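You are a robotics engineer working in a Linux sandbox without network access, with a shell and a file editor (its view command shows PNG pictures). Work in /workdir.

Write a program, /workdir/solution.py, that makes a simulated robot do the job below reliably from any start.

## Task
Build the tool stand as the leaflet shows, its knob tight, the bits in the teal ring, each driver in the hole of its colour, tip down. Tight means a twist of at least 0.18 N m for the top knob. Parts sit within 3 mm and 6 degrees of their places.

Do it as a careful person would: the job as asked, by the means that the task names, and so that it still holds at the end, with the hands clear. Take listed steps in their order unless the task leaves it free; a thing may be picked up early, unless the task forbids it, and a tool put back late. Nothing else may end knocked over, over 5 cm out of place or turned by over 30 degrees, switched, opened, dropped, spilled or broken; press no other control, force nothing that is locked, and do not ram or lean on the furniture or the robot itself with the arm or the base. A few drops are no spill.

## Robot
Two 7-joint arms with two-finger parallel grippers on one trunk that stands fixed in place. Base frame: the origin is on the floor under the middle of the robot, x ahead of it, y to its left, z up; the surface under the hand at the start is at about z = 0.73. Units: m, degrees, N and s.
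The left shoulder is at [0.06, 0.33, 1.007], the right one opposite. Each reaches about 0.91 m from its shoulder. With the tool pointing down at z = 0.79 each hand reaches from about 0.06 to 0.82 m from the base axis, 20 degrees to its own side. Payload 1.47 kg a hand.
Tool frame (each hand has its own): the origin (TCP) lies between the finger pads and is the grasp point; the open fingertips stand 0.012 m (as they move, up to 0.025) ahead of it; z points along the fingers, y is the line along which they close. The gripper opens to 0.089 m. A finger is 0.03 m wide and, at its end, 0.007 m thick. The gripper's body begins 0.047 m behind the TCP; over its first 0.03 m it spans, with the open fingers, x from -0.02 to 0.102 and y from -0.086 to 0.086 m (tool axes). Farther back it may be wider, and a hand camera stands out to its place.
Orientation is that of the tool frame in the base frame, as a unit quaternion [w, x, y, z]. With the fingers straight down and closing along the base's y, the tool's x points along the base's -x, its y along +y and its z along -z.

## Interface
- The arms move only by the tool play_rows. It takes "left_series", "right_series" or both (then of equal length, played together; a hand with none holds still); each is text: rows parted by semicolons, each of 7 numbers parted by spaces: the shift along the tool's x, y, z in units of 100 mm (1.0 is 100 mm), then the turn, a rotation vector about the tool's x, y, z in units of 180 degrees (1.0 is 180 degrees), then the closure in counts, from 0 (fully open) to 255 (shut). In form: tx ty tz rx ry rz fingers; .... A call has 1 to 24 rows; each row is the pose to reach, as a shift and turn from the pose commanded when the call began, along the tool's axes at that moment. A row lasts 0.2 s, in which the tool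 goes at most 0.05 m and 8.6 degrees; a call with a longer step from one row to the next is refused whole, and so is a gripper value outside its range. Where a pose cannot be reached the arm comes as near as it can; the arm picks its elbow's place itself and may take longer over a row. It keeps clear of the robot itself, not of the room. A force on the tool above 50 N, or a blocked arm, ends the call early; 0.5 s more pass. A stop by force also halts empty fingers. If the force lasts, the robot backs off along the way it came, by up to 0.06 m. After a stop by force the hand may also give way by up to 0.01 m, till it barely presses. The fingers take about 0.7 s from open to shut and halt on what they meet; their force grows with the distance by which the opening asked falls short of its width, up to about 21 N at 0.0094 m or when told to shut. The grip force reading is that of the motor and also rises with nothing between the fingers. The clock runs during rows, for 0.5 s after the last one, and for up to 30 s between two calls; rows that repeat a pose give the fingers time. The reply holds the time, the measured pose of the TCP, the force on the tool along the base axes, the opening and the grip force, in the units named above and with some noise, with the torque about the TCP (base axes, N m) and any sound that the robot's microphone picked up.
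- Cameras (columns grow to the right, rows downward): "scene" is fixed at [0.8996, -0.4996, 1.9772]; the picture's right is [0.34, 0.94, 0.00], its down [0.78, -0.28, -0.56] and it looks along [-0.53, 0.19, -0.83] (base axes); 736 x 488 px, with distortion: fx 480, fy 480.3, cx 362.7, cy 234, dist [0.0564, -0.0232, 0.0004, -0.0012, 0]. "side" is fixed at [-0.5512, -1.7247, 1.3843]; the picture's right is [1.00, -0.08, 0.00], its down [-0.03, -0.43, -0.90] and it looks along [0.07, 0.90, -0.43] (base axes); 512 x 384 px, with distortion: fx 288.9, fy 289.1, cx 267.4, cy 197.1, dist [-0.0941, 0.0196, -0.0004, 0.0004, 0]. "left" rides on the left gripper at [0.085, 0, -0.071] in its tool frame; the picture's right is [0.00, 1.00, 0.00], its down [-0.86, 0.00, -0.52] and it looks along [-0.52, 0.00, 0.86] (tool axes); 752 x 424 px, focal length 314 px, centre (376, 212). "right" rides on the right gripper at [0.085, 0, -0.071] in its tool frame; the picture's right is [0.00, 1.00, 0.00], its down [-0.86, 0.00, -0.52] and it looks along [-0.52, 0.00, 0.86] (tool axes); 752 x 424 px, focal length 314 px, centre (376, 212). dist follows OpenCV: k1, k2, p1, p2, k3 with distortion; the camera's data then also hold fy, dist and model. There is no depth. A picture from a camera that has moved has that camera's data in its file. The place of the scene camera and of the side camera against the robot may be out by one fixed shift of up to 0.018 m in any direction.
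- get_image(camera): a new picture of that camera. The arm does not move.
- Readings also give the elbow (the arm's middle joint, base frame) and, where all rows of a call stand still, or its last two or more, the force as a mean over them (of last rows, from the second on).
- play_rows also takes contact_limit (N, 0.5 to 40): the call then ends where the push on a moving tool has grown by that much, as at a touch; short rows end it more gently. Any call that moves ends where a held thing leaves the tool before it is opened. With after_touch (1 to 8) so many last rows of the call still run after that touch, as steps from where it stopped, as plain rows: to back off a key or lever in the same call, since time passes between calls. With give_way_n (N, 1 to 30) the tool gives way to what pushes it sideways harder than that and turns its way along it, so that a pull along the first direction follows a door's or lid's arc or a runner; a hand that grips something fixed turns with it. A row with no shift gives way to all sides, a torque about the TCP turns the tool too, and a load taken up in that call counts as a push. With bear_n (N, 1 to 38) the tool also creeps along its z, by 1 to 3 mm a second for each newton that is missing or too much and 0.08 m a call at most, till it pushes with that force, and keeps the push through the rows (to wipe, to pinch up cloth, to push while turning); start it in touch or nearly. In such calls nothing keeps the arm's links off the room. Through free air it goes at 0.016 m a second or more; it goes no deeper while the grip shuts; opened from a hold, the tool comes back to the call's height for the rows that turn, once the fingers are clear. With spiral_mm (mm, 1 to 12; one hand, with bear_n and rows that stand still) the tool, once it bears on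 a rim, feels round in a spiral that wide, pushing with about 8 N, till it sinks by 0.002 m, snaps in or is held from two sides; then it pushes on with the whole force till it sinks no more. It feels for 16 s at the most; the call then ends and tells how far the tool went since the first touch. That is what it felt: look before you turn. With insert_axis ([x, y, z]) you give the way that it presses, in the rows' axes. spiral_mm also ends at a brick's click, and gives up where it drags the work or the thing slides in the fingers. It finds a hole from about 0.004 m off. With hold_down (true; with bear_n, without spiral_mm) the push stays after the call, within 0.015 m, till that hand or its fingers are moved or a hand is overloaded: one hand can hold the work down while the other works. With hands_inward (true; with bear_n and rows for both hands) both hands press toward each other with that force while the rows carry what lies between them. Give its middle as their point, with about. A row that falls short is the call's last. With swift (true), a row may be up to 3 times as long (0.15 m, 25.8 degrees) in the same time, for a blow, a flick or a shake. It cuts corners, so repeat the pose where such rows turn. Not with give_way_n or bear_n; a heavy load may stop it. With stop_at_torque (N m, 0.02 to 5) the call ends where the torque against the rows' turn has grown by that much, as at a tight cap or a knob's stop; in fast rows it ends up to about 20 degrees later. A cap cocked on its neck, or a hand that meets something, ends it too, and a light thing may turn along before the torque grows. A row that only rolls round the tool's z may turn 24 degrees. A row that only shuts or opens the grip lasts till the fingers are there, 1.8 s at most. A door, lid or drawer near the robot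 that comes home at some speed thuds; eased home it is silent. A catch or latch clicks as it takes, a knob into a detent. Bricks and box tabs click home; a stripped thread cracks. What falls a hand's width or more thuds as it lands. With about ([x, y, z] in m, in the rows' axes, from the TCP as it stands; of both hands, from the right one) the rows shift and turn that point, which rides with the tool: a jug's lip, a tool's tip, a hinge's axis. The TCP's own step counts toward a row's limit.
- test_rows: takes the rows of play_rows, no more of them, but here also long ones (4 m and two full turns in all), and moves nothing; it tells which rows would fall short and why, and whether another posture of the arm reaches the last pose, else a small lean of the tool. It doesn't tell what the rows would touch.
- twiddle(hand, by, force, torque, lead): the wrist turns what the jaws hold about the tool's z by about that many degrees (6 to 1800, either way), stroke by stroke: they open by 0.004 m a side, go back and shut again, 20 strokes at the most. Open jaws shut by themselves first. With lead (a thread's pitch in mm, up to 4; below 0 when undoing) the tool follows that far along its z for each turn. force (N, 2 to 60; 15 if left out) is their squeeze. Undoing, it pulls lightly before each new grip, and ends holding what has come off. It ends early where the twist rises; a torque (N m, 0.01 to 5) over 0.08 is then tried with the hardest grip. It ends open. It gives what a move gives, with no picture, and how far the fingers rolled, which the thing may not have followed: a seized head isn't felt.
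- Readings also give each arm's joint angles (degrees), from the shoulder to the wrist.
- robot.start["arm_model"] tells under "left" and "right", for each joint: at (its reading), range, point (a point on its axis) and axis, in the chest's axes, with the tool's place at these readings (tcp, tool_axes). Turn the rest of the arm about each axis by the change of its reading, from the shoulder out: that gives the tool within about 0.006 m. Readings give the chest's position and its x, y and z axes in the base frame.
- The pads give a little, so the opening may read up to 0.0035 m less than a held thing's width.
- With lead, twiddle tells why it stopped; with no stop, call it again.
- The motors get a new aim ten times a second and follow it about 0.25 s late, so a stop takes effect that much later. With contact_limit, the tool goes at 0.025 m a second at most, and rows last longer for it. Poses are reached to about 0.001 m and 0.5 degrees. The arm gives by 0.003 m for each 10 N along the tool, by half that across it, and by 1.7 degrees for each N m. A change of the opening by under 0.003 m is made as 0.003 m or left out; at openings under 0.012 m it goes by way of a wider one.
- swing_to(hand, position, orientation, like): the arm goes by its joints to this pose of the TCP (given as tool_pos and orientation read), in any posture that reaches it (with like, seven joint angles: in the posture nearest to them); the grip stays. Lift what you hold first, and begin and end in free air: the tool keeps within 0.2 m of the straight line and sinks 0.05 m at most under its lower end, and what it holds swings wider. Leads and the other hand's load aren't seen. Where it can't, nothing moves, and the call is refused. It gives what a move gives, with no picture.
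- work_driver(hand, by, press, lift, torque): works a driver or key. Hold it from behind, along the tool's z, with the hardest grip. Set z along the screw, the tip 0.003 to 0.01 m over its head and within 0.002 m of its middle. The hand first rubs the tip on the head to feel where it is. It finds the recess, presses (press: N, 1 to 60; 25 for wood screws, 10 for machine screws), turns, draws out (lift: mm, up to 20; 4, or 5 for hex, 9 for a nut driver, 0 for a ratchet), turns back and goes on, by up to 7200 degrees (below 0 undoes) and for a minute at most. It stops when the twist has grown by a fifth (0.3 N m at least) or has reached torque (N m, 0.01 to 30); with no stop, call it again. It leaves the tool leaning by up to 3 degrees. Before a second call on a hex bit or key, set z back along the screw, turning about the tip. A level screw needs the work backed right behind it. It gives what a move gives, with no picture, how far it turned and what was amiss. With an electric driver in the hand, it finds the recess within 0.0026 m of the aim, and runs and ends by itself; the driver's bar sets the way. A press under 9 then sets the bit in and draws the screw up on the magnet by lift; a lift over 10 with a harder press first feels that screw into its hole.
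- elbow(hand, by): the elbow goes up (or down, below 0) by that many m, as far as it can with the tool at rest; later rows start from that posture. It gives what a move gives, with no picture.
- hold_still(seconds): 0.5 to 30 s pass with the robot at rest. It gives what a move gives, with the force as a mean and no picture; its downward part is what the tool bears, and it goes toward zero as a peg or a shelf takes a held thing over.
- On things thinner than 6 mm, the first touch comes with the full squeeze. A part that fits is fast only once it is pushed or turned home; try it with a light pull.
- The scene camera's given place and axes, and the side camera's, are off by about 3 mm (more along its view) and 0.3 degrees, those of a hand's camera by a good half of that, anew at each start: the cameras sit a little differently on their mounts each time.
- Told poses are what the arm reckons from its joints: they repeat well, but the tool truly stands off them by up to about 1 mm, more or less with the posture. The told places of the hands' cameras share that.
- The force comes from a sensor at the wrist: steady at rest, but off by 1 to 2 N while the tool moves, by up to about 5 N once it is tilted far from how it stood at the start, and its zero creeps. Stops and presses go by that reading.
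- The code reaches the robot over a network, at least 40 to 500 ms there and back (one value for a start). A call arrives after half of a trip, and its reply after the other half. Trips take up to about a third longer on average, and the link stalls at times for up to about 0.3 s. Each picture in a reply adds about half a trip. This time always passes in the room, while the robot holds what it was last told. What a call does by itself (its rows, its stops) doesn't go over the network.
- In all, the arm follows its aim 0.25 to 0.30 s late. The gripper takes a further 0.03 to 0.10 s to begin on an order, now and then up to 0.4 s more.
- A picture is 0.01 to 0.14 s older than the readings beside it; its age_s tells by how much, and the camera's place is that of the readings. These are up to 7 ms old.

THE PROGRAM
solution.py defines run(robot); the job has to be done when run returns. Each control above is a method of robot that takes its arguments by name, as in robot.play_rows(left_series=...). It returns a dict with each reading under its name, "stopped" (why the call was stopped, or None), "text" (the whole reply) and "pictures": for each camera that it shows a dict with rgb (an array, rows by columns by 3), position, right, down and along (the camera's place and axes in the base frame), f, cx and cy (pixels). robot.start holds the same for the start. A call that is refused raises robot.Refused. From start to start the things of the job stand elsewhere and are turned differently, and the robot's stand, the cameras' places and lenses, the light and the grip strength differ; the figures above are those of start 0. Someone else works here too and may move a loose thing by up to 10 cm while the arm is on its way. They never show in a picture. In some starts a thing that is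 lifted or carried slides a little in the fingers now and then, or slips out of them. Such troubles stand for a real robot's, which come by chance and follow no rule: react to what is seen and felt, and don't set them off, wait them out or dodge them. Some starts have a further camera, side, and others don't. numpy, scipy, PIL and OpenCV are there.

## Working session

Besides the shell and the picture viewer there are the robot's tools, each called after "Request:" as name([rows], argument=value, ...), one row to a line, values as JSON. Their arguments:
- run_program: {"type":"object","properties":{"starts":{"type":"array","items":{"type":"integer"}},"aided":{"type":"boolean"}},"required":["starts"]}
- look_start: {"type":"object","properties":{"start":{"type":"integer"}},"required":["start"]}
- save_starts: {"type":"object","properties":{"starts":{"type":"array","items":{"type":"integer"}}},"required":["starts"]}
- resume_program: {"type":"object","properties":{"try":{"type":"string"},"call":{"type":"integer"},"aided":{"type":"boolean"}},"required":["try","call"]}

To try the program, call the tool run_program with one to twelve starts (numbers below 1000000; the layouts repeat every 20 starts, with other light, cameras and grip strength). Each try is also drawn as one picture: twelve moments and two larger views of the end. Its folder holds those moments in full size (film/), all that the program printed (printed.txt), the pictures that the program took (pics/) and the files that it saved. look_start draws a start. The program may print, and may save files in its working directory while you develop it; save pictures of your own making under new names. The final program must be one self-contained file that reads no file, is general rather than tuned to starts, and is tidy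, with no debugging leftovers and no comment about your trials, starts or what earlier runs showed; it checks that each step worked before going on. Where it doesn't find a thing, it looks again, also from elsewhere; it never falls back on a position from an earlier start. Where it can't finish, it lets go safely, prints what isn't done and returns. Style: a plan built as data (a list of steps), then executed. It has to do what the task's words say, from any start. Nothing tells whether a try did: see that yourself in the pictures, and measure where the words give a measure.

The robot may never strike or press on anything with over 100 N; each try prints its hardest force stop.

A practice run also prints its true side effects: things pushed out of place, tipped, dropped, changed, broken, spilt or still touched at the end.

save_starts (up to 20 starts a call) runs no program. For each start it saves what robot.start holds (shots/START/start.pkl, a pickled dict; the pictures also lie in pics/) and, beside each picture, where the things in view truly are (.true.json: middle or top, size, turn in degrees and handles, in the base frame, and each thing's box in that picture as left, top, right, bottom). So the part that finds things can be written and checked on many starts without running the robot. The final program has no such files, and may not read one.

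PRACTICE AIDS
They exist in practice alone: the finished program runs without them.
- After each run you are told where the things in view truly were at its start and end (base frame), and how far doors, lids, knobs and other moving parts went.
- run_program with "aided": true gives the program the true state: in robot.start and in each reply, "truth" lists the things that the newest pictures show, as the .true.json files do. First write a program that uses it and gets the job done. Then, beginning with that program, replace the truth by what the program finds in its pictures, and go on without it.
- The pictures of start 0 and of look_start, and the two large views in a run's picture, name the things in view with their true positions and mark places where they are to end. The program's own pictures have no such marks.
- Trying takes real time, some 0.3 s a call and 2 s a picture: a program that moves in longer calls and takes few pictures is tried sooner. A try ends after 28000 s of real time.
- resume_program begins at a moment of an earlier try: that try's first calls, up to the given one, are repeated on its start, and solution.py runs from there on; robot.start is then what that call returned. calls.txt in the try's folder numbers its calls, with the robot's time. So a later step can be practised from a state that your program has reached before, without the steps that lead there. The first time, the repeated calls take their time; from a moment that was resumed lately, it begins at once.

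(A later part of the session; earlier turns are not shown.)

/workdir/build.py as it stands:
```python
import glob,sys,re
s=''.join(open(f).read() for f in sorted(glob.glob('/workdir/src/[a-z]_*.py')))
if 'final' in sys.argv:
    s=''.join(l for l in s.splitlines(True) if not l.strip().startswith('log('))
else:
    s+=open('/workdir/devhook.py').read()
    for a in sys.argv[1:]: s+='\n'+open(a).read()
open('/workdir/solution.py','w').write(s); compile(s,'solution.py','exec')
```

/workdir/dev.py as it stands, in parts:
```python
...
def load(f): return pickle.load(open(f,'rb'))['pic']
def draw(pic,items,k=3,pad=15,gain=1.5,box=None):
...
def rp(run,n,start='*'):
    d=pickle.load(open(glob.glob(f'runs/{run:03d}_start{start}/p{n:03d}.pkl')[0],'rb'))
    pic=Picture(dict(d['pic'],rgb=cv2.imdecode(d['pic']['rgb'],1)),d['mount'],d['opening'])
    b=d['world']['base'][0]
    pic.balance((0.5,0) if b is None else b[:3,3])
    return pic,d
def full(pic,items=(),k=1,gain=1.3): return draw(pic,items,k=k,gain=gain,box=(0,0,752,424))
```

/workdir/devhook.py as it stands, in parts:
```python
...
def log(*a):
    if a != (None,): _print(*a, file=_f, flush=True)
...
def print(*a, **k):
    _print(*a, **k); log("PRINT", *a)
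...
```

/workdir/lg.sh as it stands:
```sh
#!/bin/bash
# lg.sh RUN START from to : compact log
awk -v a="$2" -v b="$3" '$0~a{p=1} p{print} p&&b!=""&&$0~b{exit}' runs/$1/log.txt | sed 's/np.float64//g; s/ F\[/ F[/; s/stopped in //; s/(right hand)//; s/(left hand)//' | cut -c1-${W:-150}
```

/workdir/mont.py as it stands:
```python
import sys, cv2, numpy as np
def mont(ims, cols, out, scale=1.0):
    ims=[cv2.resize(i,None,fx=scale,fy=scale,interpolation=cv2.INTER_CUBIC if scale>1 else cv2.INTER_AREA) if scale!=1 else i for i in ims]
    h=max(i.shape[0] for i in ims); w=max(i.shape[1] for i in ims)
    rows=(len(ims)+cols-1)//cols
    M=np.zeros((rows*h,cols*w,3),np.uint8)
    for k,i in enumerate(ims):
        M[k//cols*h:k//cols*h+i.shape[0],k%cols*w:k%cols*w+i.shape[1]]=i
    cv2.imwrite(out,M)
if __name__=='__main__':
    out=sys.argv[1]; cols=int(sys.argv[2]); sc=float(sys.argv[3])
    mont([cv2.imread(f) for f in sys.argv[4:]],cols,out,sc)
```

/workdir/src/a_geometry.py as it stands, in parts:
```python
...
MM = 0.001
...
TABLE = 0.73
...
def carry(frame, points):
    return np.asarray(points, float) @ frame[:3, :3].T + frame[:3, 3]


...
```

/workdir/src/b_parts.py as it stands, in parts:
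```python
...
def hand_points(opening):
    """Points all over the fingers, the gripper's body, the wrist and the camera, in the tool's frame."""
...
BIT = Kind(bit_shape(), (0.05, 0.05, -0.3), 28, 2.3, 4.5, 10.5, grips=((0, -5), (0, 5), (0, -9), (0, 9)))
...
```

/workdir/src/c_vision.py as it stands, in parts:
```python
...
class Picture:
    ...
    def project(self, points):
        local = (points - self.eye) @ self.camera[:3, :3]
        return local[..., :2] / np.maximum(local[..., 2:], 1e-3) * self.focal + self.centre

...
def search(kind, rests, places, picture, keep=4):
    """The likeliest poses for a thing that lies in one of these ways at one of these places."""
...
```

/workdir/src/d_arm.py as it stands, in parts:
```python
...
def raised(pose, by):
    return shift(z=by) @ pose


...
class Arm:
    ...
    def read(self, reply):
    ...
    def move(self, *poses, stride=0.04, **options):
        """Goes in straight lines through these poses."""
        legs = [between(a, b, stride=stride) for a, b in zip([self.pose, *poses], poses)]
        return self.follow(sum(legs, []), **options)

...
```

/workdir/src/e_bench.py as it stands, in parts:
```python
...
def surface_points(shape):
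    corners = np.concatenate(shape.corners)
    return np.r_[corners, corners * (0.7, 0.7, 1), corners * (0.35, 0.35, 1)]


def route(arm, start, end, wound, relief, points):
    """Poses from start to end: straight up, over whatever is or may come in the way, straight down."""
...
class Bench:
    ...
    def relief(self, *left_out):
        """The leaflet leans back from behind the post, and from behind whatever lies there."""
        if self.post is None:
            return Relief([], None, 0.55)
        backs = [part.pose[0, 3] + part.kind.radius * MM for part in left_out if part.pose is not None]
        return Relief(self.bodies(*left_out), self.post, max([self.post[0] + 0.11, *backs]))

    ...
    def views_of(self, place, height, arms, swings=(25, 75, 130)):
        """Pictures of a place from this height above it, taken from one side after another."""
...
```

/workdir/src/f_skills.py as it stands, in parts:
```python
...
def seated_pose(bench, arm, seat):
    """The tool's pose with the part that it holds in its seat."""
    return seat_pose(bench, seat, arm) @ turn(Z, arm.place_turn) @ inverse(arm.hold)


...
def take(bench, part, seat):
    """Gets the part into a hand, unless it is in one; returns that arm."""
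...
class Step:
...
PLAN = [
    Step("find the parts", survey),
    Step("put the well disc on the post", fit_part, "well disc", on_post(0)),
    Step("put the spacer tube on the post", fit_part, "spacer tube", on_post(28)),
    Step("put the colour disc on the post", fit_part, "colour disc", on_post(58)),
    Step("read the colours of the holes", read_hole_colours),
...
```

```bash
cd /workdir && W=170 ./lg.sh 012_start1 "put bit 6" "put bit 4"; echo ....; W=170 ./lg.sh 012_start1 "read the colours of the drivers" "hole 1"
```

```text
== put bit 6 in the teal ring
   state s100
option 4.1 left (0, 9) 70 50
   #103 t357 play12 l [0.4501, -0.0236, 0.7962] o0.0124 F[-0.4, -0.4, 0.5] J[21, 26, 22, 114, -14, 42, -58] 
   #104 pic left 
refit rack [ 0.85  0.43 -0.01  0.   -0.02 -0.06] 0.98 220
   #105 t359 play8 l [0.4522, -0.0228, 0.7676] o0.0124 F[-0.5, 0.7, 2.7] J[23, 30, 20, 114, -16, 38, -56] 
   #106 t360 play2 l [0.4522, -0.0231, 0.7672] o0.004 F[-0.4, -0.7, 2.0] J[23, 30, 20, 114, -16, 38, -57] 
gripped 0.004 [-0.4 -0.7  2. ]
   #107 t362 play3 l [0.4521, -0.0237, 0.7871] o0.004 F[-0.3, -0.3, 0.0] J[22, 27, 21, 114, -15, 41, -57] 
   #108 pic left TRUE-held(tool) [ 1.   0.4 -0.5] tilt 0 mine 0 dyaw -70
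hold bit 6 [ 0.67  0.04  0.1  -0.04  0.06 -0.  ] 0.97 9
   #109 t365 play10 l [0.5143, 0.1445, 0.8833] o0.004 F[-0.5, -0.3, 0.5] J[1, 10, 22, 120, -5, 50, -106] 
   #110 pic left TRUE-held(tool) [ 1.   0.1 -0.2] tilt 0 mine 0 dyaw -70
hold bit 6 [ 0.91 -0.    0.15 -0.01  0.05 -0.  ] 0.89 9
refit teal ring [-0.39  0.16 -0.25 -0.01  0.    1.97] 0.73 208
   #111 t369 play17 l [0.512, 0.1446, 0.8649] o0.004 F[-0.3, -0.4, 0.7] J[2, 12, 21, 121, -5, 48, -103] row 17 : CONTACT
lower True [ 0.14 -0.2  -0.59] [-0.3 -0.4  0.7] [ 0.05 -0.09  0.01]
   #112 t370 play2 l [0.512, 0.1446, 0.8649] o0.0127 F[-0.4, -0.5, 0.4] J[2, 12, 21, 121, -5, 48, -103] 
   #113 t372 play5 l [0.5117, 0.145, 0.9073] o0.0127 F[-0.4, -0.4, 0.2] J[1, 8, 22, 118, -3, 54, -104] 
   #114 pic left 
refit bit 6 [-0.02  0.09 -0.   -0.49 -0.53  0.  ] 0.75 28
== put bit 5 in the teal ring
   state s113
option 4.2 left (0, 9) 70 0
   #116 t375 play11 l [0.4516, -0.0487, 0.7966] o0.0127 F[-0.2, -0.1, 0.4] J[23, 29, 22, 110, -15, 44, -56] 
   #117 pic left 
refit rack [ 0.03  0.05  0.05  0.   -0.03 -0.05] 0.98 200
   #118 t378 play8 l [0.4521, -0.0481, 0.7673] o0.0127 F[0.2, -0.2, 1.4] J[24, 32, 21, 111, -17, 40, -54] 
   #119 t379 play2 l [0.452, -0.0481, 0.7672] o0.004 F[-0.5, -0.3, 0.5] J[24, 32, 21, 111, -17, 40, -54] 
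gripped 0.004 [-0.5 -0.3  0.5]
   #120 t380 play3 l [0.4522, -0.0479, 0.7874] o0.004 F[-0.2, -0.4, 0.3] J[23, 30, 22, 110, -16, 42, -55] 
   #121 pic left TRUE-held(tool) [ 1.1  0.6 -0.2] tilt 0 mine 0 dyaw -70
hold bit 5 [0.29 0.   0.04 0.01 0.03 0.  ] 1.0 5
   #122 t384 play13 l [0.5309, 0.1099, 0.8838] o0.004 F[0.1, -0.7, 0.5] J[-5, 17, 32, 113, -11, 53, -146] 
   #123 pic left TRUE-held(tool) [ 0.5 -0.2  0.2] tilt 0 mine 0 dyaw -70
hold bit 5 [ 0.24  0.    0.04  0.01  0.01 -0.  ] 0.6 5
refit teal ring [ 0.11  0.03 -0.49 -0.    0.    0.13] 0.68 199
   #124 t388 play17 l [0.5314, 0.111, 0.8654] o0.004 F[0.0, -0.2, 0.8] J[-5, 19, 32, 114, -13, 51, -145] row 17 : CONTACT
lower True [ 0.57 -0.01  0.16] [ 0.  -0.2  0.8] [ 0.03 -0.04  0.  ]
   #125 t389 play2 l [0.5311, 0.1112, 0.8652] o0.0127 F[-0.2, -0.3, 0.5] J[-5, 19, 32, 114, -13, 51, -145] 
   #126 t391 play5 l [0.5306, 0.1111, 0.9079] o0.0127 F[-0.4, -0.4, 0.1] J[-6, 15, 33, 111, -10, 57, -147] 
   #127 pic left 
refit bit 5 [ 0.13  0.06 -0.    0.12  0.1  -0.  ] 0.74 27
== put bit 4 in the teal ring
....
== read the colours of the drivers
   state s182
   #184 t500 play18 r [0.485, -0.0976, 0.9343] o0.0887 F[0.6, 0.0, -0.6] J[-8, 6, 38, 117, -4, 59, -161] 
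   #185 pic right 
refit rack [ 0.27  1.16 -0.14  0.    0.01 -0.08] 0.89 385
   #186 t502 play7 r [0.4852, -0.0911, 0.9337] o0.0887 F[0.5, 0.1, -0.4] J[-5, 6, 35, 116, -4, 59, -126] 
   #187 pic right 
refit rack [-0.02 -0.09 -0.2  -0.    0.01 -0.03] 0.87 391
colours [('blue', [-0.4699999988079071, 0.6600000262260437, -0.6000000238418579]), ('orange', [0.7599999904632568, -1.0800000429153442, -0.30000001192092896]), ('white', 
== put the matching driver in hole 2
   state s186
   #188 t507 play16 r [0.2997, -0.4202, 1.0397] o0.0887 F[0.5, -0.1, -0.4] J[-23, -45, 2, 142, 1, 83, -147] 
option 7.6 left (0, 0) 60 10
   #190 t512 play23 l [0.5643, -0.1142, 0.8913] o0.0201 F[-0.6, -0.6, 0.2] J[28, 48, 24, 62, -19, 74, -70] 
   #191 pic left 
refit rack [-0.03  0.48  0.25 -0.01 -0.01 -0.05] 0.85 324
   #192 t515 play10 l [0.5639, -0.1115, 0.8594] o0.0201 F[-0.1, -0.4, 0.2] J[26, 49, 24, 67, -19, 68, -70] 
   #193 t517 play2 l [0.5639, -0.1115, 0.8594] o0.0115 F[-0.2, -0.3, 0.4] J[26, 49, 24, 67, -19, 68, -70] 
gripped 0.0115 [-0.2 -0.3  0.4]
   #194 t518 play6 l [0.5634, -0.1121, 0.9155] o0.0115 F[-0.4, -0.3, -0.3] J[27, 47, 25, 61, -18, 76, -70] 
   #195 pic left TRUE-held(tool) [ 0.6 -0.4 -0.3] tilt 0 mine 0 dyaw -60
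hold driver 6 [ 0.32  0.12 -0.15 -0.02  0.95  0.  ] 0.81 98
   #196 t522 play13 l [0.5272, 0.1462, 0.9513] o0.0115 F[-0.1, -0.9, 0.1] J[-8, 7, 31, 112, -5, 61, -146] 
   #197 pic left TRUE-held(tool) [ 1.9  0.  -0.7] tilt 1 mine 0 dyaw -41
hold driver 6 [ 0.73 -0.05 -0.47  0.04 -0.01  0.  ] 0.93 98
refit colour disc [-0.92 -1.5  -1.33  0.01  0.01 -0.02] 0.31 280
   #198 t528 play24 l [0.5259, 0.1445, 0.8801] o0.0115 F[1.5, -2.2, 0.5] J[-7, 13, 30, 119, -8, 50, -144] 
   #199 t530 play8 l [0.5254, 0.1441, 0.8767] o0.0115 F[1.2, -2.6, 0.7] J[-7, 13, 30, 119, -9, 49, -143] row 8 : CONTACT
lower True [-0.23 -0.71 -0.81] [ 1.2 -2.6  0.7] [-0.06 -0.19  0.  ]
   #200 t531 play2 l [0.5248, 0.1449, 0.877] o0.0201 F[-0.2, -0.5, 0.3] J[-6, 13, 30, 118, -9, 50, -142] 
   #201 t533 play5 l [0.525, 0.1454, 0.9206] o0.0201 F[-0.6, -0.3, 0.2] J[-7, 9, 30, 115, -6, 56, -145] 
   #202 pic left 
refit driver 6 [ 0.04 -0.55 -0.34  0.9  -0.32  0.  ] 0.51 68
== put the matching driver in hole 3
   state s201
option 5.0 left (0, 0) 60 30
   #204 t536 play10 l [0.5269, -0.0775, 0.8905] o0.0201 F[-0.5, -0.5, 0.1] J[22, 36, 25, 83, -16, 65, -70] 
   #205 pic left 
refit rack [-0.19  0.3  -0.18  0.   -0.01 -0.06] 0.88 303
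   #206 t539 play9 l [0.5282, -0.0754, 0.8599] o0.0201 F[-0.1, -0.6, 0.1] J[22, 37, 24, 86, -17, 60, -70] 
   #207 t540 play2 l [0.5281, -0.0755, 0.8601] o0.0115 F[-0.1, -0.5, 0.3] J[22, 37, 24, 86, -17, 60, -70] 
gripped 0.0115 [-0.1 -0.5  0.3]
   #208 t542 play6 l [0.5283, -0.0757, 0.9162] o0.0115 F[-0.4, -0.1, 0.0] J[22, 34, 26, 82, -15, 67, -71] 
   #209 pic left TRUE-held(tool) [ 1.   0.4 -0.4] tilt 0 mine 0 dyaw -59
hold driver 3 [-1.03  0.23  0.47  0.01  0.36 -0.  ] 0.79 98
   #210 t545 play12 l [0.4919, 0.1622, 0.9484] o0.0115 F[-0.4, -0.3, 0.2] J[-2, 0, 23, 120, 0, 60, -130] 
   #211 pic left TRUE-held(tool) [ 0.3 -0.1  0.2] tilt 1 mine 0 dyaw -60
hold driver 3 [ 0.22  0.06 -0.25  0.13  0.06 -0.  ] 0.86 97
refit colour disc [-1.42 -1.68  0.95 -0.01  0.   -1.32] 0.83 315
   #212 t551 play24 l [0.4921, 0.1597, 0.8803] o0.0115 F[-0.4, -0.3, 0.0] J[-1, 5, 23, 126, -3, 48, -129] 
   #213 t553 play7 l [0.4921, 0.1605, 0.8781] o0.0115 F[-0.7, -0.5, 0.9] J[-1, 6, 23, 126, -3, 48, -129] row 7 : CONTACT
lower True [ 0.29  0.07 -0.14] [-0.7 -0.5  0.9] [ 0.1  -0.09  0.  ]
   #214 t554 play2 l [0.4921, 0.1605, 0.878] o0.0205 F[-0.5, -0.7, 0.3] J[-1, 6, 23, 126, -3, 48, -129] 
   #215 t556 play5 l [0.4914, 0.1603, 0.9215] o0.0205 F[-0.5, -0.4, -0.3] J[-1, 2, 23, 123, -1, 55, -130] 
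   #216 pic left 
refit driver 3 [-0.46  0.44  0.77  1.35 -0.2   0.  ] 0.84 73
== put the matching driver in hole 1
```

```bash
cd /workdir && cat > v/m1.py <<'E'
exec(open('dev.py').read())
ims=[]
for s,n in ((2,160),(0,131),(1,185),(1,272)):
    pic,d=rp(12,n,s); ims.append(full(pic))
cv2.imwrite('v/a.png',np.vstack([np.hstack(ims[:2]),np.hstack(ims[2:])]))
E
python3 v/m1.py
```

```text
(no output)
```

View /workdir/v/a.png

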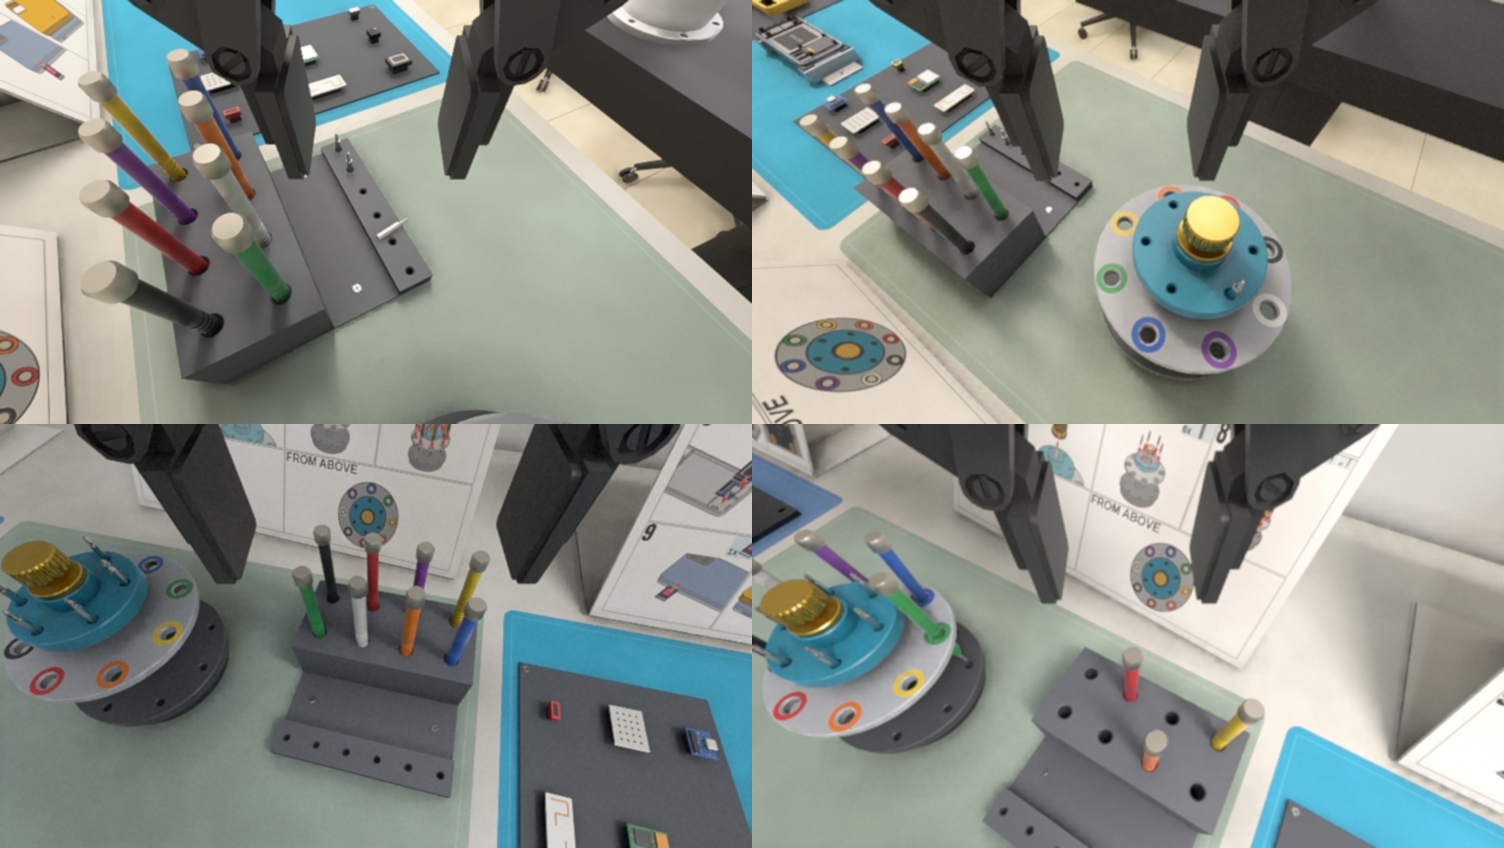

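```bash
cd /workdir && for s in 1 2; do echo "== $s"; grep -E "TRUE-held|^lower|^spiral|^==" runs/012_start$s/log.txt | sed 's/ *#[0-9]* pic //; s/TRUE-held(tool)//; s/== put//; s/ in the teal ring//; s/the matching driver in//; s/ on the post//' | awk '/^ /{printf "\n%s:",$0;next}{printf " |%s",$0}' | sed 's/  */ /g; s/\] \[[^]]*\] \[[^]]*\]/]/g; s/left//g; s/right//g; s/mine [0-9]* dyaw [-0-9]*//g' | cut -c1-200; done
```

```text
== 1
 |== find the parts
 the well disc: | [1. 0. 0.2] tilt 0  | [ 1.1 -0.3 0. ] tilt 0  |lower True [-0.71 0.3 82.46] | [ 0.7 0.4 -0.6] tilt 0  |spiral [-0.62 -0.04 12.68] |lower on [-0.52 0.06 1.08]
 the spacer tube: | [ 0.3 -0.7 -0.1] tilt 0  | [ 0.8 -0. -0.7] tilt 1  |lower True [ 0.08 0.43 -0.13]
 the colour disc: | [ 0.7 -0.5 -0.4] tilt 0  | [0.6 0.1 0. ] tilt 0  |lower True [-0.33 0.04 0.22] |== read the colours of the holes
 the teal ring: | [ 0.3 -0.1 0.6] tilt 0  | [0.6 0.2 0.1] tilt 0  |lower True [-0.51 0.07 0.75] |== screw the knob tight |lower True [0.95 0.16 5.72]
 bit 6: | [ 1. 0.4 -0.5] tilt 0  | [ 1. 0.1 -0.2] tilt 0  |lower True [ 0.14 -0.2 -0.59]
 bit 5: | [ 1.1 0.6 -0.2] tilt 0  | [ 0.5 -0.2 0.2] tilt 0  |lower True [ 0.57 -0.01 0.16]
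 bit 4: | [ 0.7 -0.2 -0.7] tilt 0  | [ 0.4 0.2 -0.2] tilt 0  |lower True [ 0.07 0.28 -0.43]
 bit 3: | [ 0.4 -1.1 -0.4] tilt 0  | [0.2 0.7 0. ] tilt 0  |lower True [-0.22 0.11 -0.5 ]
 bit 2: | [ 0.2 -0.7 -1.1] tilt 0  | [ 0.3 0.3 -0.3] tilt 1  |lower True [ 0.51 0.43 -0.84]
 bit 1: | [ 0.9 -0.5 -0.3] tilt 1  | [ 9.3 28.8 17.9] tilt 0  |lower True [-0.21 -0.37 3.96] | [10.2 28.3 4.5] tilt 0  |spiral [-5.31 -3.11 -1.8 ] |== read the colours of the drivers
 hole 2: | [ 0.6 -0.4 -0.3] tilt 0  | [ 1.9 0. -0.7] tilt 1  |lower True [-0.23 -0.71 -0.81]
 hole 3: | [ 1. 0.4 -0.4] tilt 0  | [ 0.3 -0.1 0.2] tilt 1  |lower True [ 0.29 0.07 -0.14]
 hole 1: | [ 1.2 -0.8 -0.5] tilt 1  | [ 1.6 -0. -2. ] tilt 2  |lower False [ 0.14 -0.22 -2.82]
 hole 4: | [ 0.8 0. -1.6] tilt 1  | [ 2.6 0.7 -0.7] tilt 1  |lower True [-0.42 -0.15 -1.81]
 hole 8: | [ 0.7 -0.3 -1. ] tilt 1  | [ 1.3 0.1 -0.4] tilt 1  |lower False [ 0.24 -0.03 -1.15]
 hole 5: | [ 2.3 -1.8 42.2] tilt 2  | [ 2.4 0. -0.8] tilt 2  | [ 3.7 -0.8 -0.1] tilt 3  |lower True [ 0.47 -0.43 -1.14]
 hole 7: | [ 0.2 0.4 -0. ] tilt 1  | [ 1.1 0.1 -0.9] tilt 0  |lower False [ 0.4 0.46 -0.89]
 hole 6: | [ 1.2 -0.9 0. ] tilt 1  | [ 0.5 0.5 -0.6] tilt 1  |lower True [ 0.52 -0.03 -0.81]
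== 2
 |== find the parts
 the well disc: | [ 0.9 -0.4 0.3] tilt 0  | [-0.4 -0.1 2.9] tilt 2  |lower True [ 0.18 0.08 -0.22]
 the spacer tube: | [-0.8 0.3 0.2] tilt 0  | [-0.2 -0.9 0.9] tilt 2  |lower True [-0.54 0.16 -0.4 ]
 the colour disc: | [ 1.1 -0.3 0.3] tilt 0  | [-0.2 -0.5 -0.4] tilt 0  |lower True [-0.27 0.12 -0.2 ] |== read the colours of the holes
 the teal ring: | [ 0.6 -0. 0.2] tilt 0  | [ 0.1 -0. -0. ] tilt 0  |lower True [0.25 0.28 0.52] |== screw the knob tight |lower True [ 0.92 -0.37 5.78]
 bit 6: | [0.4 0.2 0.2] tilt 0  | [ 0. -0.5 -0.3] tilt 1  |lower False [-0.27 0.5 -1.75]
 bit 5: | [ 1.3 -0.7 -0.3] tilt 0  | [ 0. -0.2 -0.1] tilt 0  |lower False [-0.07 0.21 -1.62]
 bit 4: | [ 1.2 0.3 -0.8] tilt 0  | [ 0.5 1. -0.6] tilt 0  |lower True [ 0.02 -0.22 3.19] | [ 1.2 0.5 -0.2] tilt 0  |spiral [-2.61 -2.75 -1.26]
 bit 3: | [ 0.6 -0.4 -0.7] tilt 0 
```

```bash
cd /workdir && cat > v/m1.py <<'E'
exec(open('dev.py').read())
import os
ims=[]
for s,n in ((1,104),(1,117),(2,157),(2,160)):
    pic,d=rp(12,n,s)
    W=d['world']
    items=[(BIT.shape,W[k][0]) for k in W if k.startswith('bit') and W[k][1]=='racked']
    U=np.concatenate([pic.project(carry(p,[(0,0,0),(0,0,.028)])) for _,p in items])
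    lo=np.maximum(U.min(0)-30,0).astype(int); hi=(U.max(0)+30).astype(int)
    if s==2: lo-=[60,40]; hi+=[60,20]; lo=np.maximum(lo,0)
    im=draw(pic,[],k=3,box=(*lo,*hi),gain=1.3); ims.append(im)
H=max(i.shape[0] for i in ims)
cv2.imwrite('v/a.png',np.hstack([np.pad(i,((0,H-i.shape[0]),(0,4),(0,0))) for i in ims[:3]]))
for t in rp(12,160,2)[1]['truth']:
    if 'bit' in t['name']: print(t)
E
python3 v/m1.py
```

```text
{'name': 'bit ring', 'centre': [0.538, -0.04, 0.839], 'size': [0.078, 0.078, 0.022], 'yaw': -88.0, 'tilt': 0, 'foot_top_z': [0.828, 0.85]}
{'name': 'spare bit', 'centre': [0.553, -0.012, 0.846], 'size': [0.004, 0.004, 0.028], 'yaw': 145.0, 'tilt': 0, 'foot_top_z': [0.832, 0.86]}
{'name': 'spare bit', 'centre': [0.57, -0.039, 0.846], 'size': [0.004, 0.004, 0.028], 'yaw': 171.0, 'tilt': 0, 'foot_top_z': [0.832, 0.86]}
{'name': 'spare bit', 'centre': [0.523, -0.014, 0.846], 'size': [0.004, 0.004, 0.028], 'yaw': -70.0, 'tilt': 0, 'foot_top_z': [0.832, 0.86]}
{'name': 'spare bit', 'centre': [0.493, -0.216, 0.744], 'size': [0.004, 0.004, 0.028], 'yaw': 100.0, 'tilt': 90, 'foot_top_z': [0.741, 0.747]}
```

View /workdir/v/a.png

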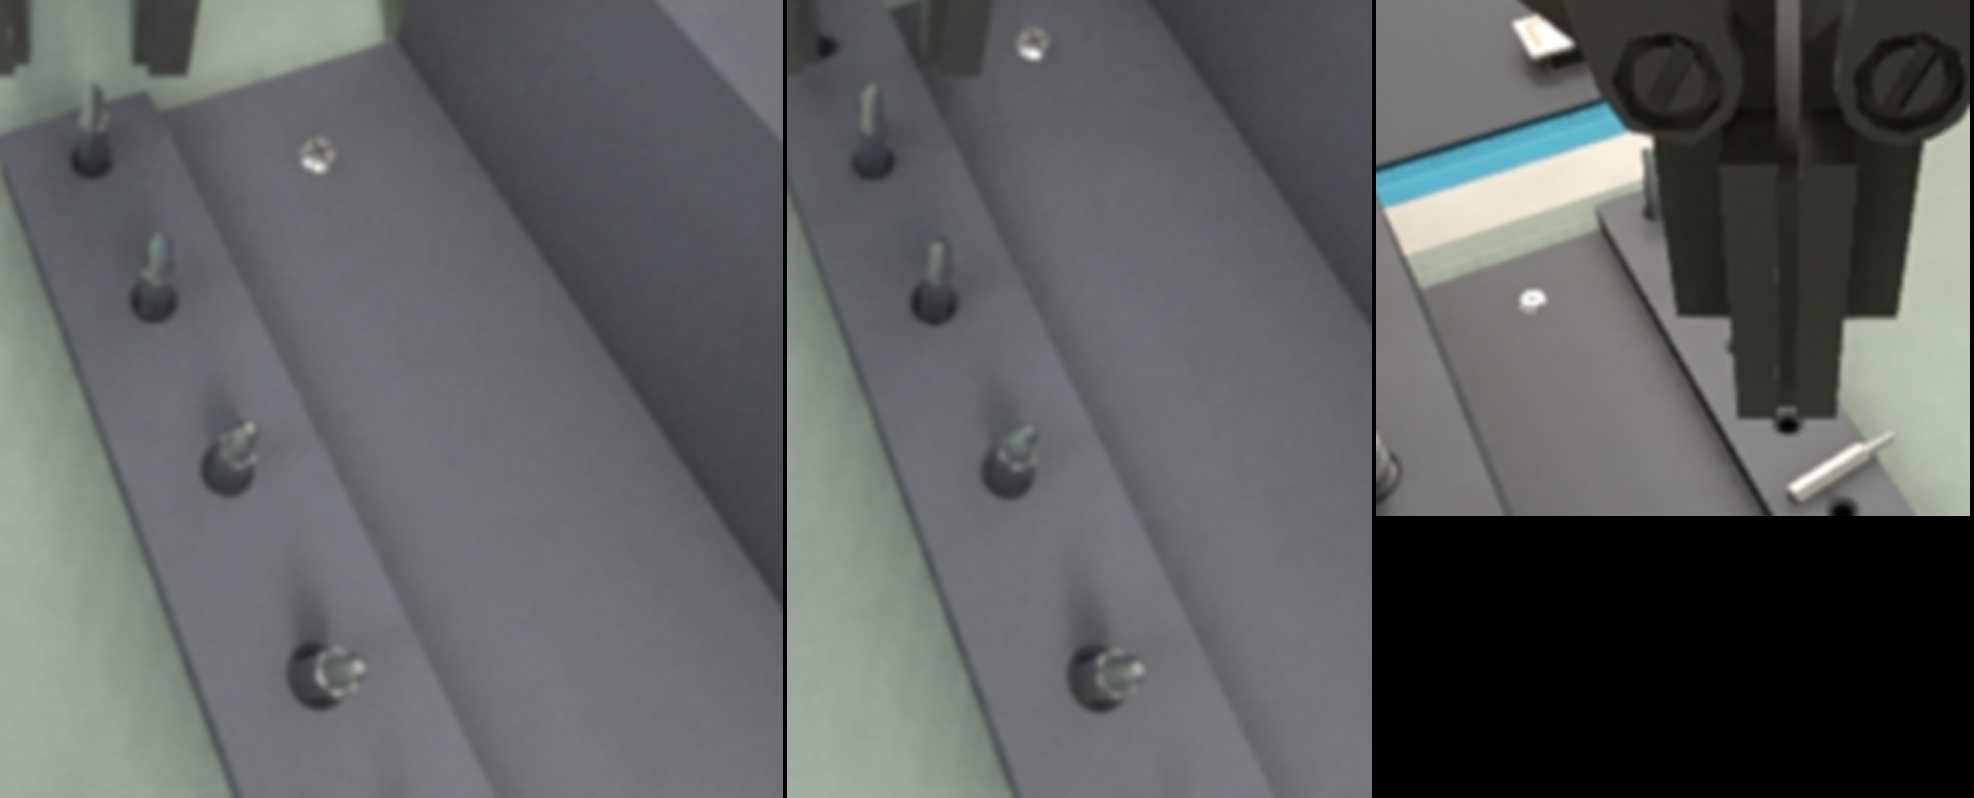

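```bash
cd /workdir && for s in 1 2; do grep -B3 -A1 -E "^spiral" runs/012_start$s/log.txt | sed 's/np.float64//g' | cut -c1-330 | tail -5;  grep -B4 -E "^spiral" runs/012_start$s/log.txt | grep "^lower"; done; grep -h "^lower" runs/012_start*/log.txt | wc -l
cat > v/drop.py <<'E'
STATE='012_start1/s100.pkl'; OFFSET=100
_rng=np.random.default_rng(1)
def drop_test(bench, step):
    part = bench.parts[step.part] if isinstance(step.part,str) else bench.parts[f"driver {step.part+1}"]
    arm = take(bench, part, step.seat)
    end = raised(seated_pose(bench, arm, step.seat), step.seat.depth * MM + 0.012)
    points = np.r_[hand_points(arm.opening), carry(arm.hold, surface_points(arm.load.shape))]
    poses = route(arm, arm.pose, end, arm.wound, bench.relief(), points)
    k = int(len(poses)*_rng.uniform(0.15,0.75))
    rows = arm.rows(poses[:k+2][:24]); key=list(rows)[0]; rr=rows[key].split(';')
    rr=[r if i<k else r.rsplit(' ',1)[0]+' 190' for i,r in enumerate(rr)]
    arm.read(bench.robot.play_rows(**{key:';'.join(rr)})); arm.closure=190
    place=(poses[k] @ arm.hold)[:3,3].copy(); log("DROP", part.name, (place-bench.post)/MM); place[2]=TABLE
    part.state, arm.load = "lost", None
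    arm.move(raised(arm.pose,0.05))
    for picture in bench.views_of(place, 0.19, [arm]+[a for a in bench.arms if a is not arm], (25,100)): pass
TRIES=1
_P=[Step(s.text, drop_test, s.part, s.seat) for s in PLAN if s.action is fit_driver or str(s.part).startswith('bit')]
PLAN[:]=_P
_att=attempt
def attempt(bench, step):
    _att(bench, step); return True
E
python3 build.py v/drop.py
```

```text
lower True [-0.21 -0.37  3.96] [ 0.1 -0.4 -0.2] [0.03 0.08 0.01]
   #179 pic right TRUE-held(tool) [10.2 28.3  4.5] tilt 0 mine 0 dyaw -121
   #180 t492 play2 r [0.4676, 0.0715, 0.8638] o0.004 F[3.1, -3.4, 7.8] J[23, 28, 25, 101, -15, 55, -18]  the right tool went since the first touch: [-0.0049, -0.0026, -0.0009]
spiral [-5.31 -3.11 -1.8 ] [ 3.1 -3.4  7.8] [0.03 0.08 0.03]
   #181 t494 play2 r [0.468, 0.0717, 0.8643] o0.0127 F[1.3, -0.1, 0.9] J[23, 27, 25, 101, -15, 55, -18] 
lower True [-0.71  0.3  82.46] [-1.7  0.7 -1. ] [ 0.03 -0.03 -0.01]
lower True [-0.21 -0.37  3.96] [ 0.1 -0.4 -0.2] [0.03 0.08 0.01]
lower True [ 0.02 -0.22  3.19] [0.5 0.  0. ] [-0.01  0.07  0.  ]
   #144 pic right TRUE-held(tool) [ 1.2  0.5 -0.2] tilt 0 mine 0 dyaw 70
   #145 t429 play2 r [0.5162, -0.0084, 0.8646] o0.0039 F[-0.9, 1.0, 0.7] J[14, 24, 24, 106, -12, 51, -85] stopped in row 2 (right hand): it sank and bears again, or is held from two sides the right tool went since the first touch: [-0.0028, -0.0026, -0.0001]
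spiral [-2.61 -2.75 -1.26] [-0.9  1.   0.7] [-0.01  0.12  0.  ]
   #146 t431 play2 r [0.5171, -0.0082, 0.8646] o0.0129 F[0.6, 0.0, 0.0] J[14, 24, 24, 106, -12, 51, -85] 
lower True [ 0.02 -0.22  3.19] [0.5 0.  0. ] [-0.01  0.07  0.  ]
40
```

Request:
resume_program(try="012_start1", call=100, aided=true)

```text
start 1: the program ran to its end; ended at 749 s after 229 calls; force stops 0; side effects: none; picture: runs/013_start1/film.png
truly, at the start (base frame, m): well disc middle [0.349, 0.34, 0.744], turned -117.0 degrees; spacer tube middle [0.358, 0.012, 0.745], turned 55.0 degrees; colour disc middle [0.536, 0.297, 0.741], turned -100.0 degrees; bit ring middle [0.341, -0.132, 0.741], turned 103.0 degrees; precision driver middle [0.564, -0.077, 0.795], turned -90.0 degrees; precision driver middle [0.526, -0.113, 0.795], turned -90.0 degrees; precision driver middle [0.564, -0.149, 0.795], turned -90.0 degrees; precision driver middle [0.526, -0.041, 0.795], turned -90.0 degrees; precision driver middle [0.526, -0.149, 0.795], turned -90.0 degrees; precision driver middle [0.564, -0.113, 0.795], turned -90.0 degrees; precision driver middle [0.526, -0.077, 0.795], turned -90.0 degrees; precision driver middle [0.564, -0.041, 0.795], turned -90.0 degrees; spare bit middle [0.448, -0.032, 0.748], turned -90.0 degrees; spare bit middle [0.448, -0.057, 0.748], turned -90.0 degrees; spare bit middle [0.448, -0.082, 0.748], turned -90.0 degrees; spare bit middle [0.448, -0.107, 0.748], turned -90.0 degrees
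truly, at the end (base frame, m): well disc middle [0.49, 0.11, 0.762], turned -92.0 degrees; spacer tube middle [0.49, 0.11, 0.791], turned 125.0 degrees; colour disc middle [0.49, 0.11, 0.817], turned -91.0 degrees; bit ring middle [0.49, 0.11, 0.839], turned -89.0 degrees; precision driver middle [0.574, 0.03, 0.75], turned -144.0 degrees; precision driver middle [0.633, 0.141, 0.735], turned 6.0 degrees; precision driver middle [0.448, -0.013, 0.738], turned 83.0 degrees; precision driver middle [0.332, 0.268, 0.735], turned 14.0 degrees; precision driver middle [0.557, 0.039, 0.739], turned -178.0 degrees; precision driver middle [0.44, 0.026, 0.735], turned -82.0 degrees; precision driver middle [0.564, -0.002, 0.735], turned -72.0 degrees; precision driver middle [0.587, 0.019, 0.741], turned -43.0 degrees; spare bit middle [0.456, 0.035, 0.732], turned 98.0 degrees; spare bit middle [0.45, -0.056, 0.748], turned -74.0 degrees; spare bit middle [0.433, -0.003, 0.732], turned 145.0 degrees; top knob middle [0.49, 0.11, 0.861], turned -14.0 degrees
put bit 5 in the teal ring: the fingers met something on their way to the bit 5
put bit 3 in the teal ring: the fingers met something on their way to the bit 3
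put bit 2 in the teal ring: the fingers met something on their way to the bit 2
```

```bash
cd /workdir && cat > v/m1.py <<'E'
exec(open('dev.py').read())
import re,sys
L=open('runs/013_start1/log.txt').read().split('== put')[1:]
ims=[]
for blk in L:
    m=re.search(r'DROP (.*)',blk)
    if not m: continue
    ns=[int(x) for x in re.findall(r'#(\d+) pic',blk[m.end():])]
    print(m.group(1),ns)
    pic,d=rp(13,ns[0]); ims.append(cv2.resize(full(pic),None,fx=0.6,fy=0.6,interpolation=cv2.INTER_AREA))
while len(ims)%3: ims.append(ims[0]*0)
cv2.imwrite('v/a.png',np.vstack([np.hstack(ims[i:i+3]) for i in range(0,len(ims),3)]))
E
python3 v/m1.py; W=150 ./lg.sh 013_start1 "put bit 5" "put bit 4"
```

```text
bit 6 [-19.86 -78.26 108.1 ] [111, 113, 117, 119]
bit 4 [-19.17  -9.33 153.5 ] [136, 138, 142, 144]
bit 1 [ -36.37 -214.03   48.34] [163, 165, 169, 171]
driver 2 [ 37.8  -21.1  115.93] [182, 184, 188, 190]
driver 3 [  23.18 -100.51  134.19] [203, 205, 208, 210]
driver 1 [  43.22 -154.14  134.49] [221, 223, 227, 229]
driver 4 [-19.04  -6.71 150.5 ] [240, 242, 246, 248]
driver 8 [  57.   -102.53   75.93] [259, 261, 265, 267]
driver 5 [   9.45 -129.58  115.92] [280, 282, 286, 288]
driver 7 [  58.65 -161.32   67.78] [299, 301, 305, 307]
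driver 6 [-14.1  -77.28  89.61] [318, 320, 324, 326]
== put bit 5 in the teal ring
   state s118
   #120 t390 play20 r [0.2975, -0.42, 1.0399] o0.0887 F[0.6, -0.3, -0.3] J[7, -49, -19, 142, -14, 86, -129] 
   #121 t391 swin1 r [0.3004, -0.4198, 1.0398] o0.0887 F[0.6, -0.4, -0.2] J[-12, -45, -6, 142, -4, 83, -140] 
option 4.7 left (0, 9) 70 10
   #123 t397 play21 l [0.4503, -0.0476, 0.7947] o0.0124 F[-0.5, 0.1, 0.4] J[16, 31, 31, 109, -22, 46, -52] 
   #124 pic left 
refit rack [ 0.08 -0.14 -0.21 -0.   -0.03  0.01] 0.97 195
   #125 t399 play8 l [0.4518, -0.0489, 0.7676] o0.0124 F[-0.5, -0.2, 0.8] J[17, 34, 29, 110, -24, 42, -50] row 8 : CONTACT
PRINT put bit 5 in the teal ring: the fingers met something on their way to the bit 5
== put bit 4 in the teal ring
```

View /workdir/v/a.png

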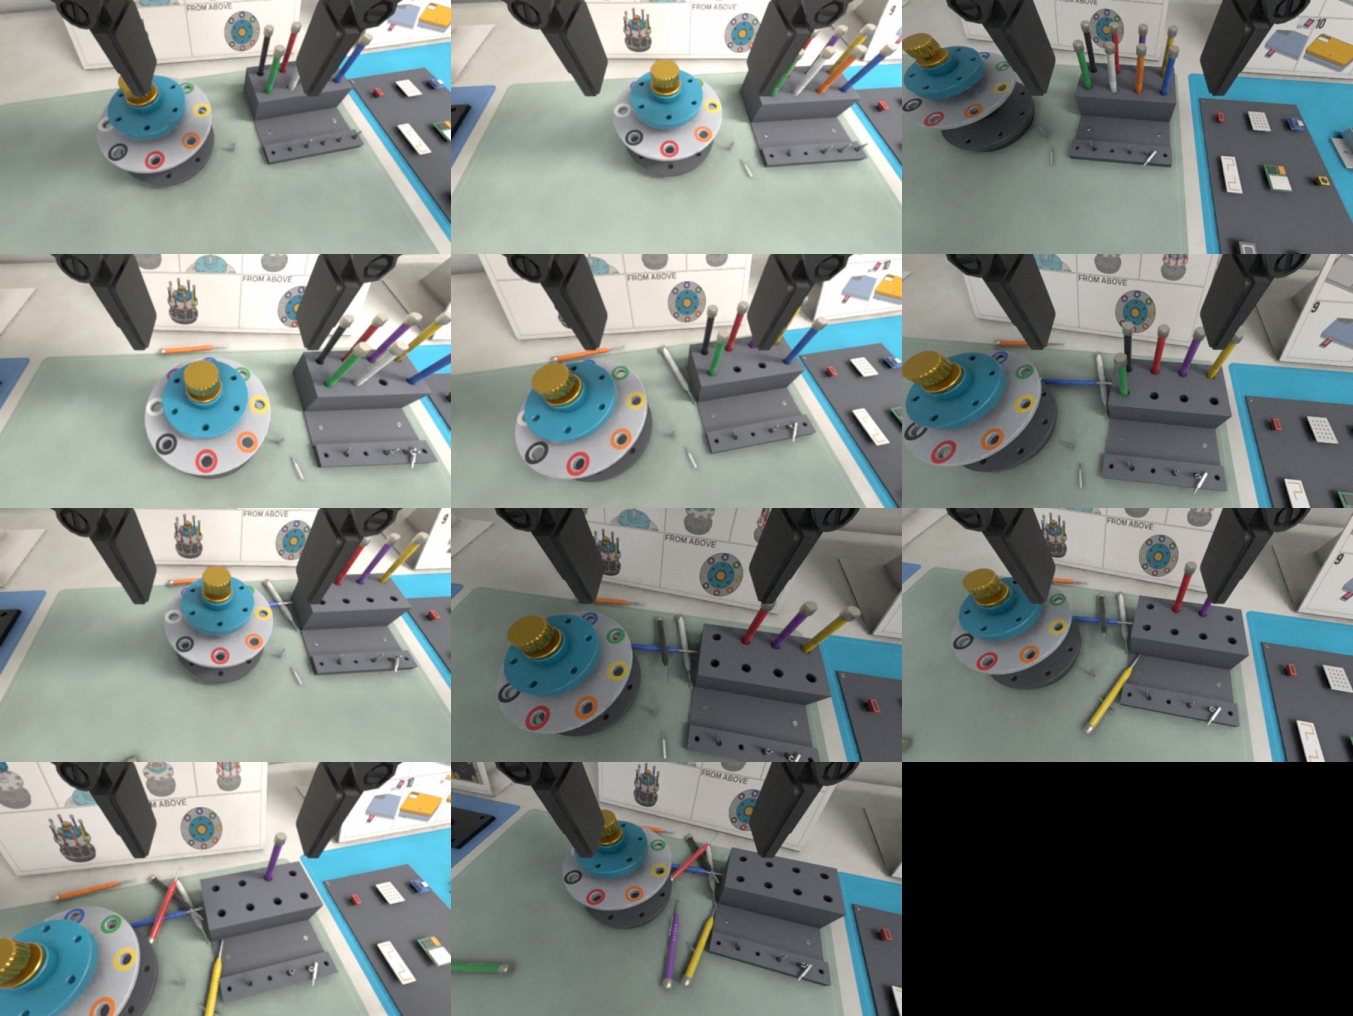

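```bash
cd /workdir && cat > v/m1.py <<'E'
exec(open('dev.py').read())
ims=[]
for n in (111,113,117,119,163,165,169,171):
    pic,d=rp(13,n)
    ts=[t for t in d['truth'] if 'spare' in t['name'] and t['centre'][1]>0.0]
    if n in(111,163): print(ts)
    c=pic.project(np.array([[0.469,0.033,0.744]]))[0].astype(int)
    ims.append(draw(pic,[],k=4,box=(c[0]-45,c[1]-40,c[0]+45,c[1]+40),gain=1.2))
ims=[cv2.resize(i,(360,320)) for i in ims]
cv2.imwrite('v/a.png',np.vstack([np.hstack(ims[i:i+4]) for i in range(0,len(ims),4)]))
E
python3 v/m1.py
```

```text
[{'name': 'spare bit', 'centre': [0.467, 0.021, 0.744], 'size': [0.004, 0.004, 0.028], 'yaw': -106.0, 'tilt': 0, 'foot_top_z': [0.73, 0.758]}]
[{'name': 'spare bit', 'centre': [0.467, 0.021, 0.744], 'size': [0.004, 0.004, 0.028], 'yaw': -106.0, 'tilt': 0, 'foot_top_z': [0.73, 0.758]}, {'name': 'spare bit', 'centre': [0.436, 0.004, 0.732], 'size': [0.004, 0.004, 0.028], 'yaw': 106.0, 'tilt': 90, 'foot_top_z': [0.729, 0.735]}]Traceback (most recent call last):
  File "/workdir/v/m1.py", line 8, in <module>
    ims.append(draw(pic,[],k=4,box=(c[0]-45,c[1]-40,c[0]+45,c[1]+40),gain=1.2))
               ~~~~^^^^^^^^^^^^^^^^^^^^^^^^^^^^^^^^^^^^^^^^^^^^^^^^^^^^^^^^^^^
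  File "<string>", line 11, in draw
cv2.error: OpenCV(4.12.0) /io/opencv/modules/imgproc/src/resize.cpp:4208: error: (-215:Assertion failed) !ssize.empty() in function 'resize'
```

View /workdir/v/a.png

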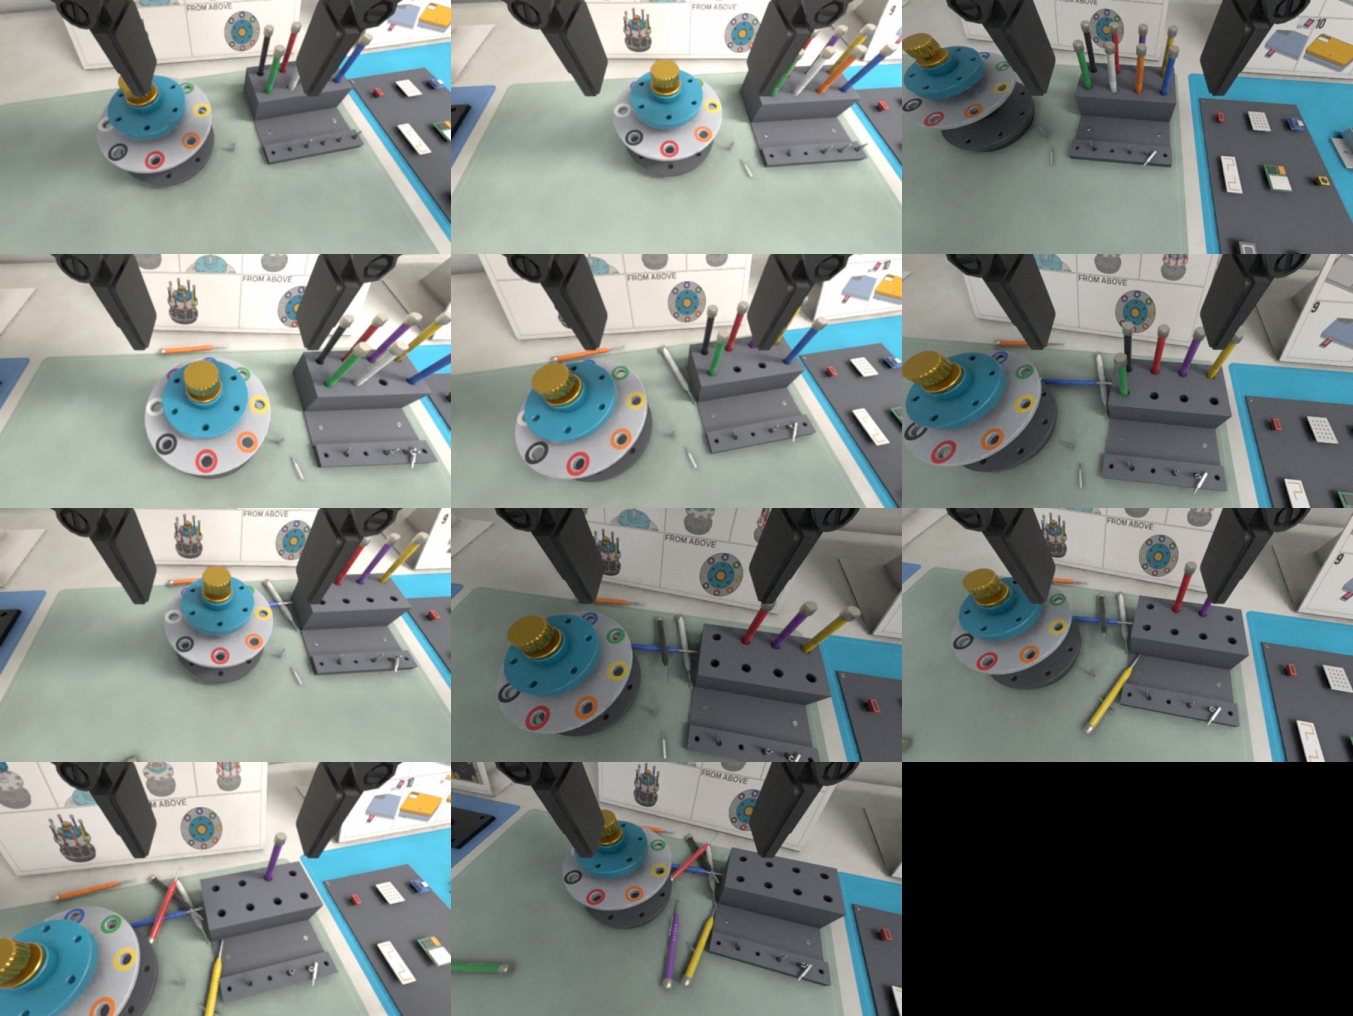

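```bash
cd /workdir && sed -i 's/0.469,0.033,0.744/0.467,0.021,0.744/; s/\[0\].astype(int)$/[0].astype(int); c=np.clip(c,(45,40),(700,380))/; s/    if n in(111,163): print(ts)//' v/m1.py && python3 v/m1.py && echo ok
```

```text
ok
```

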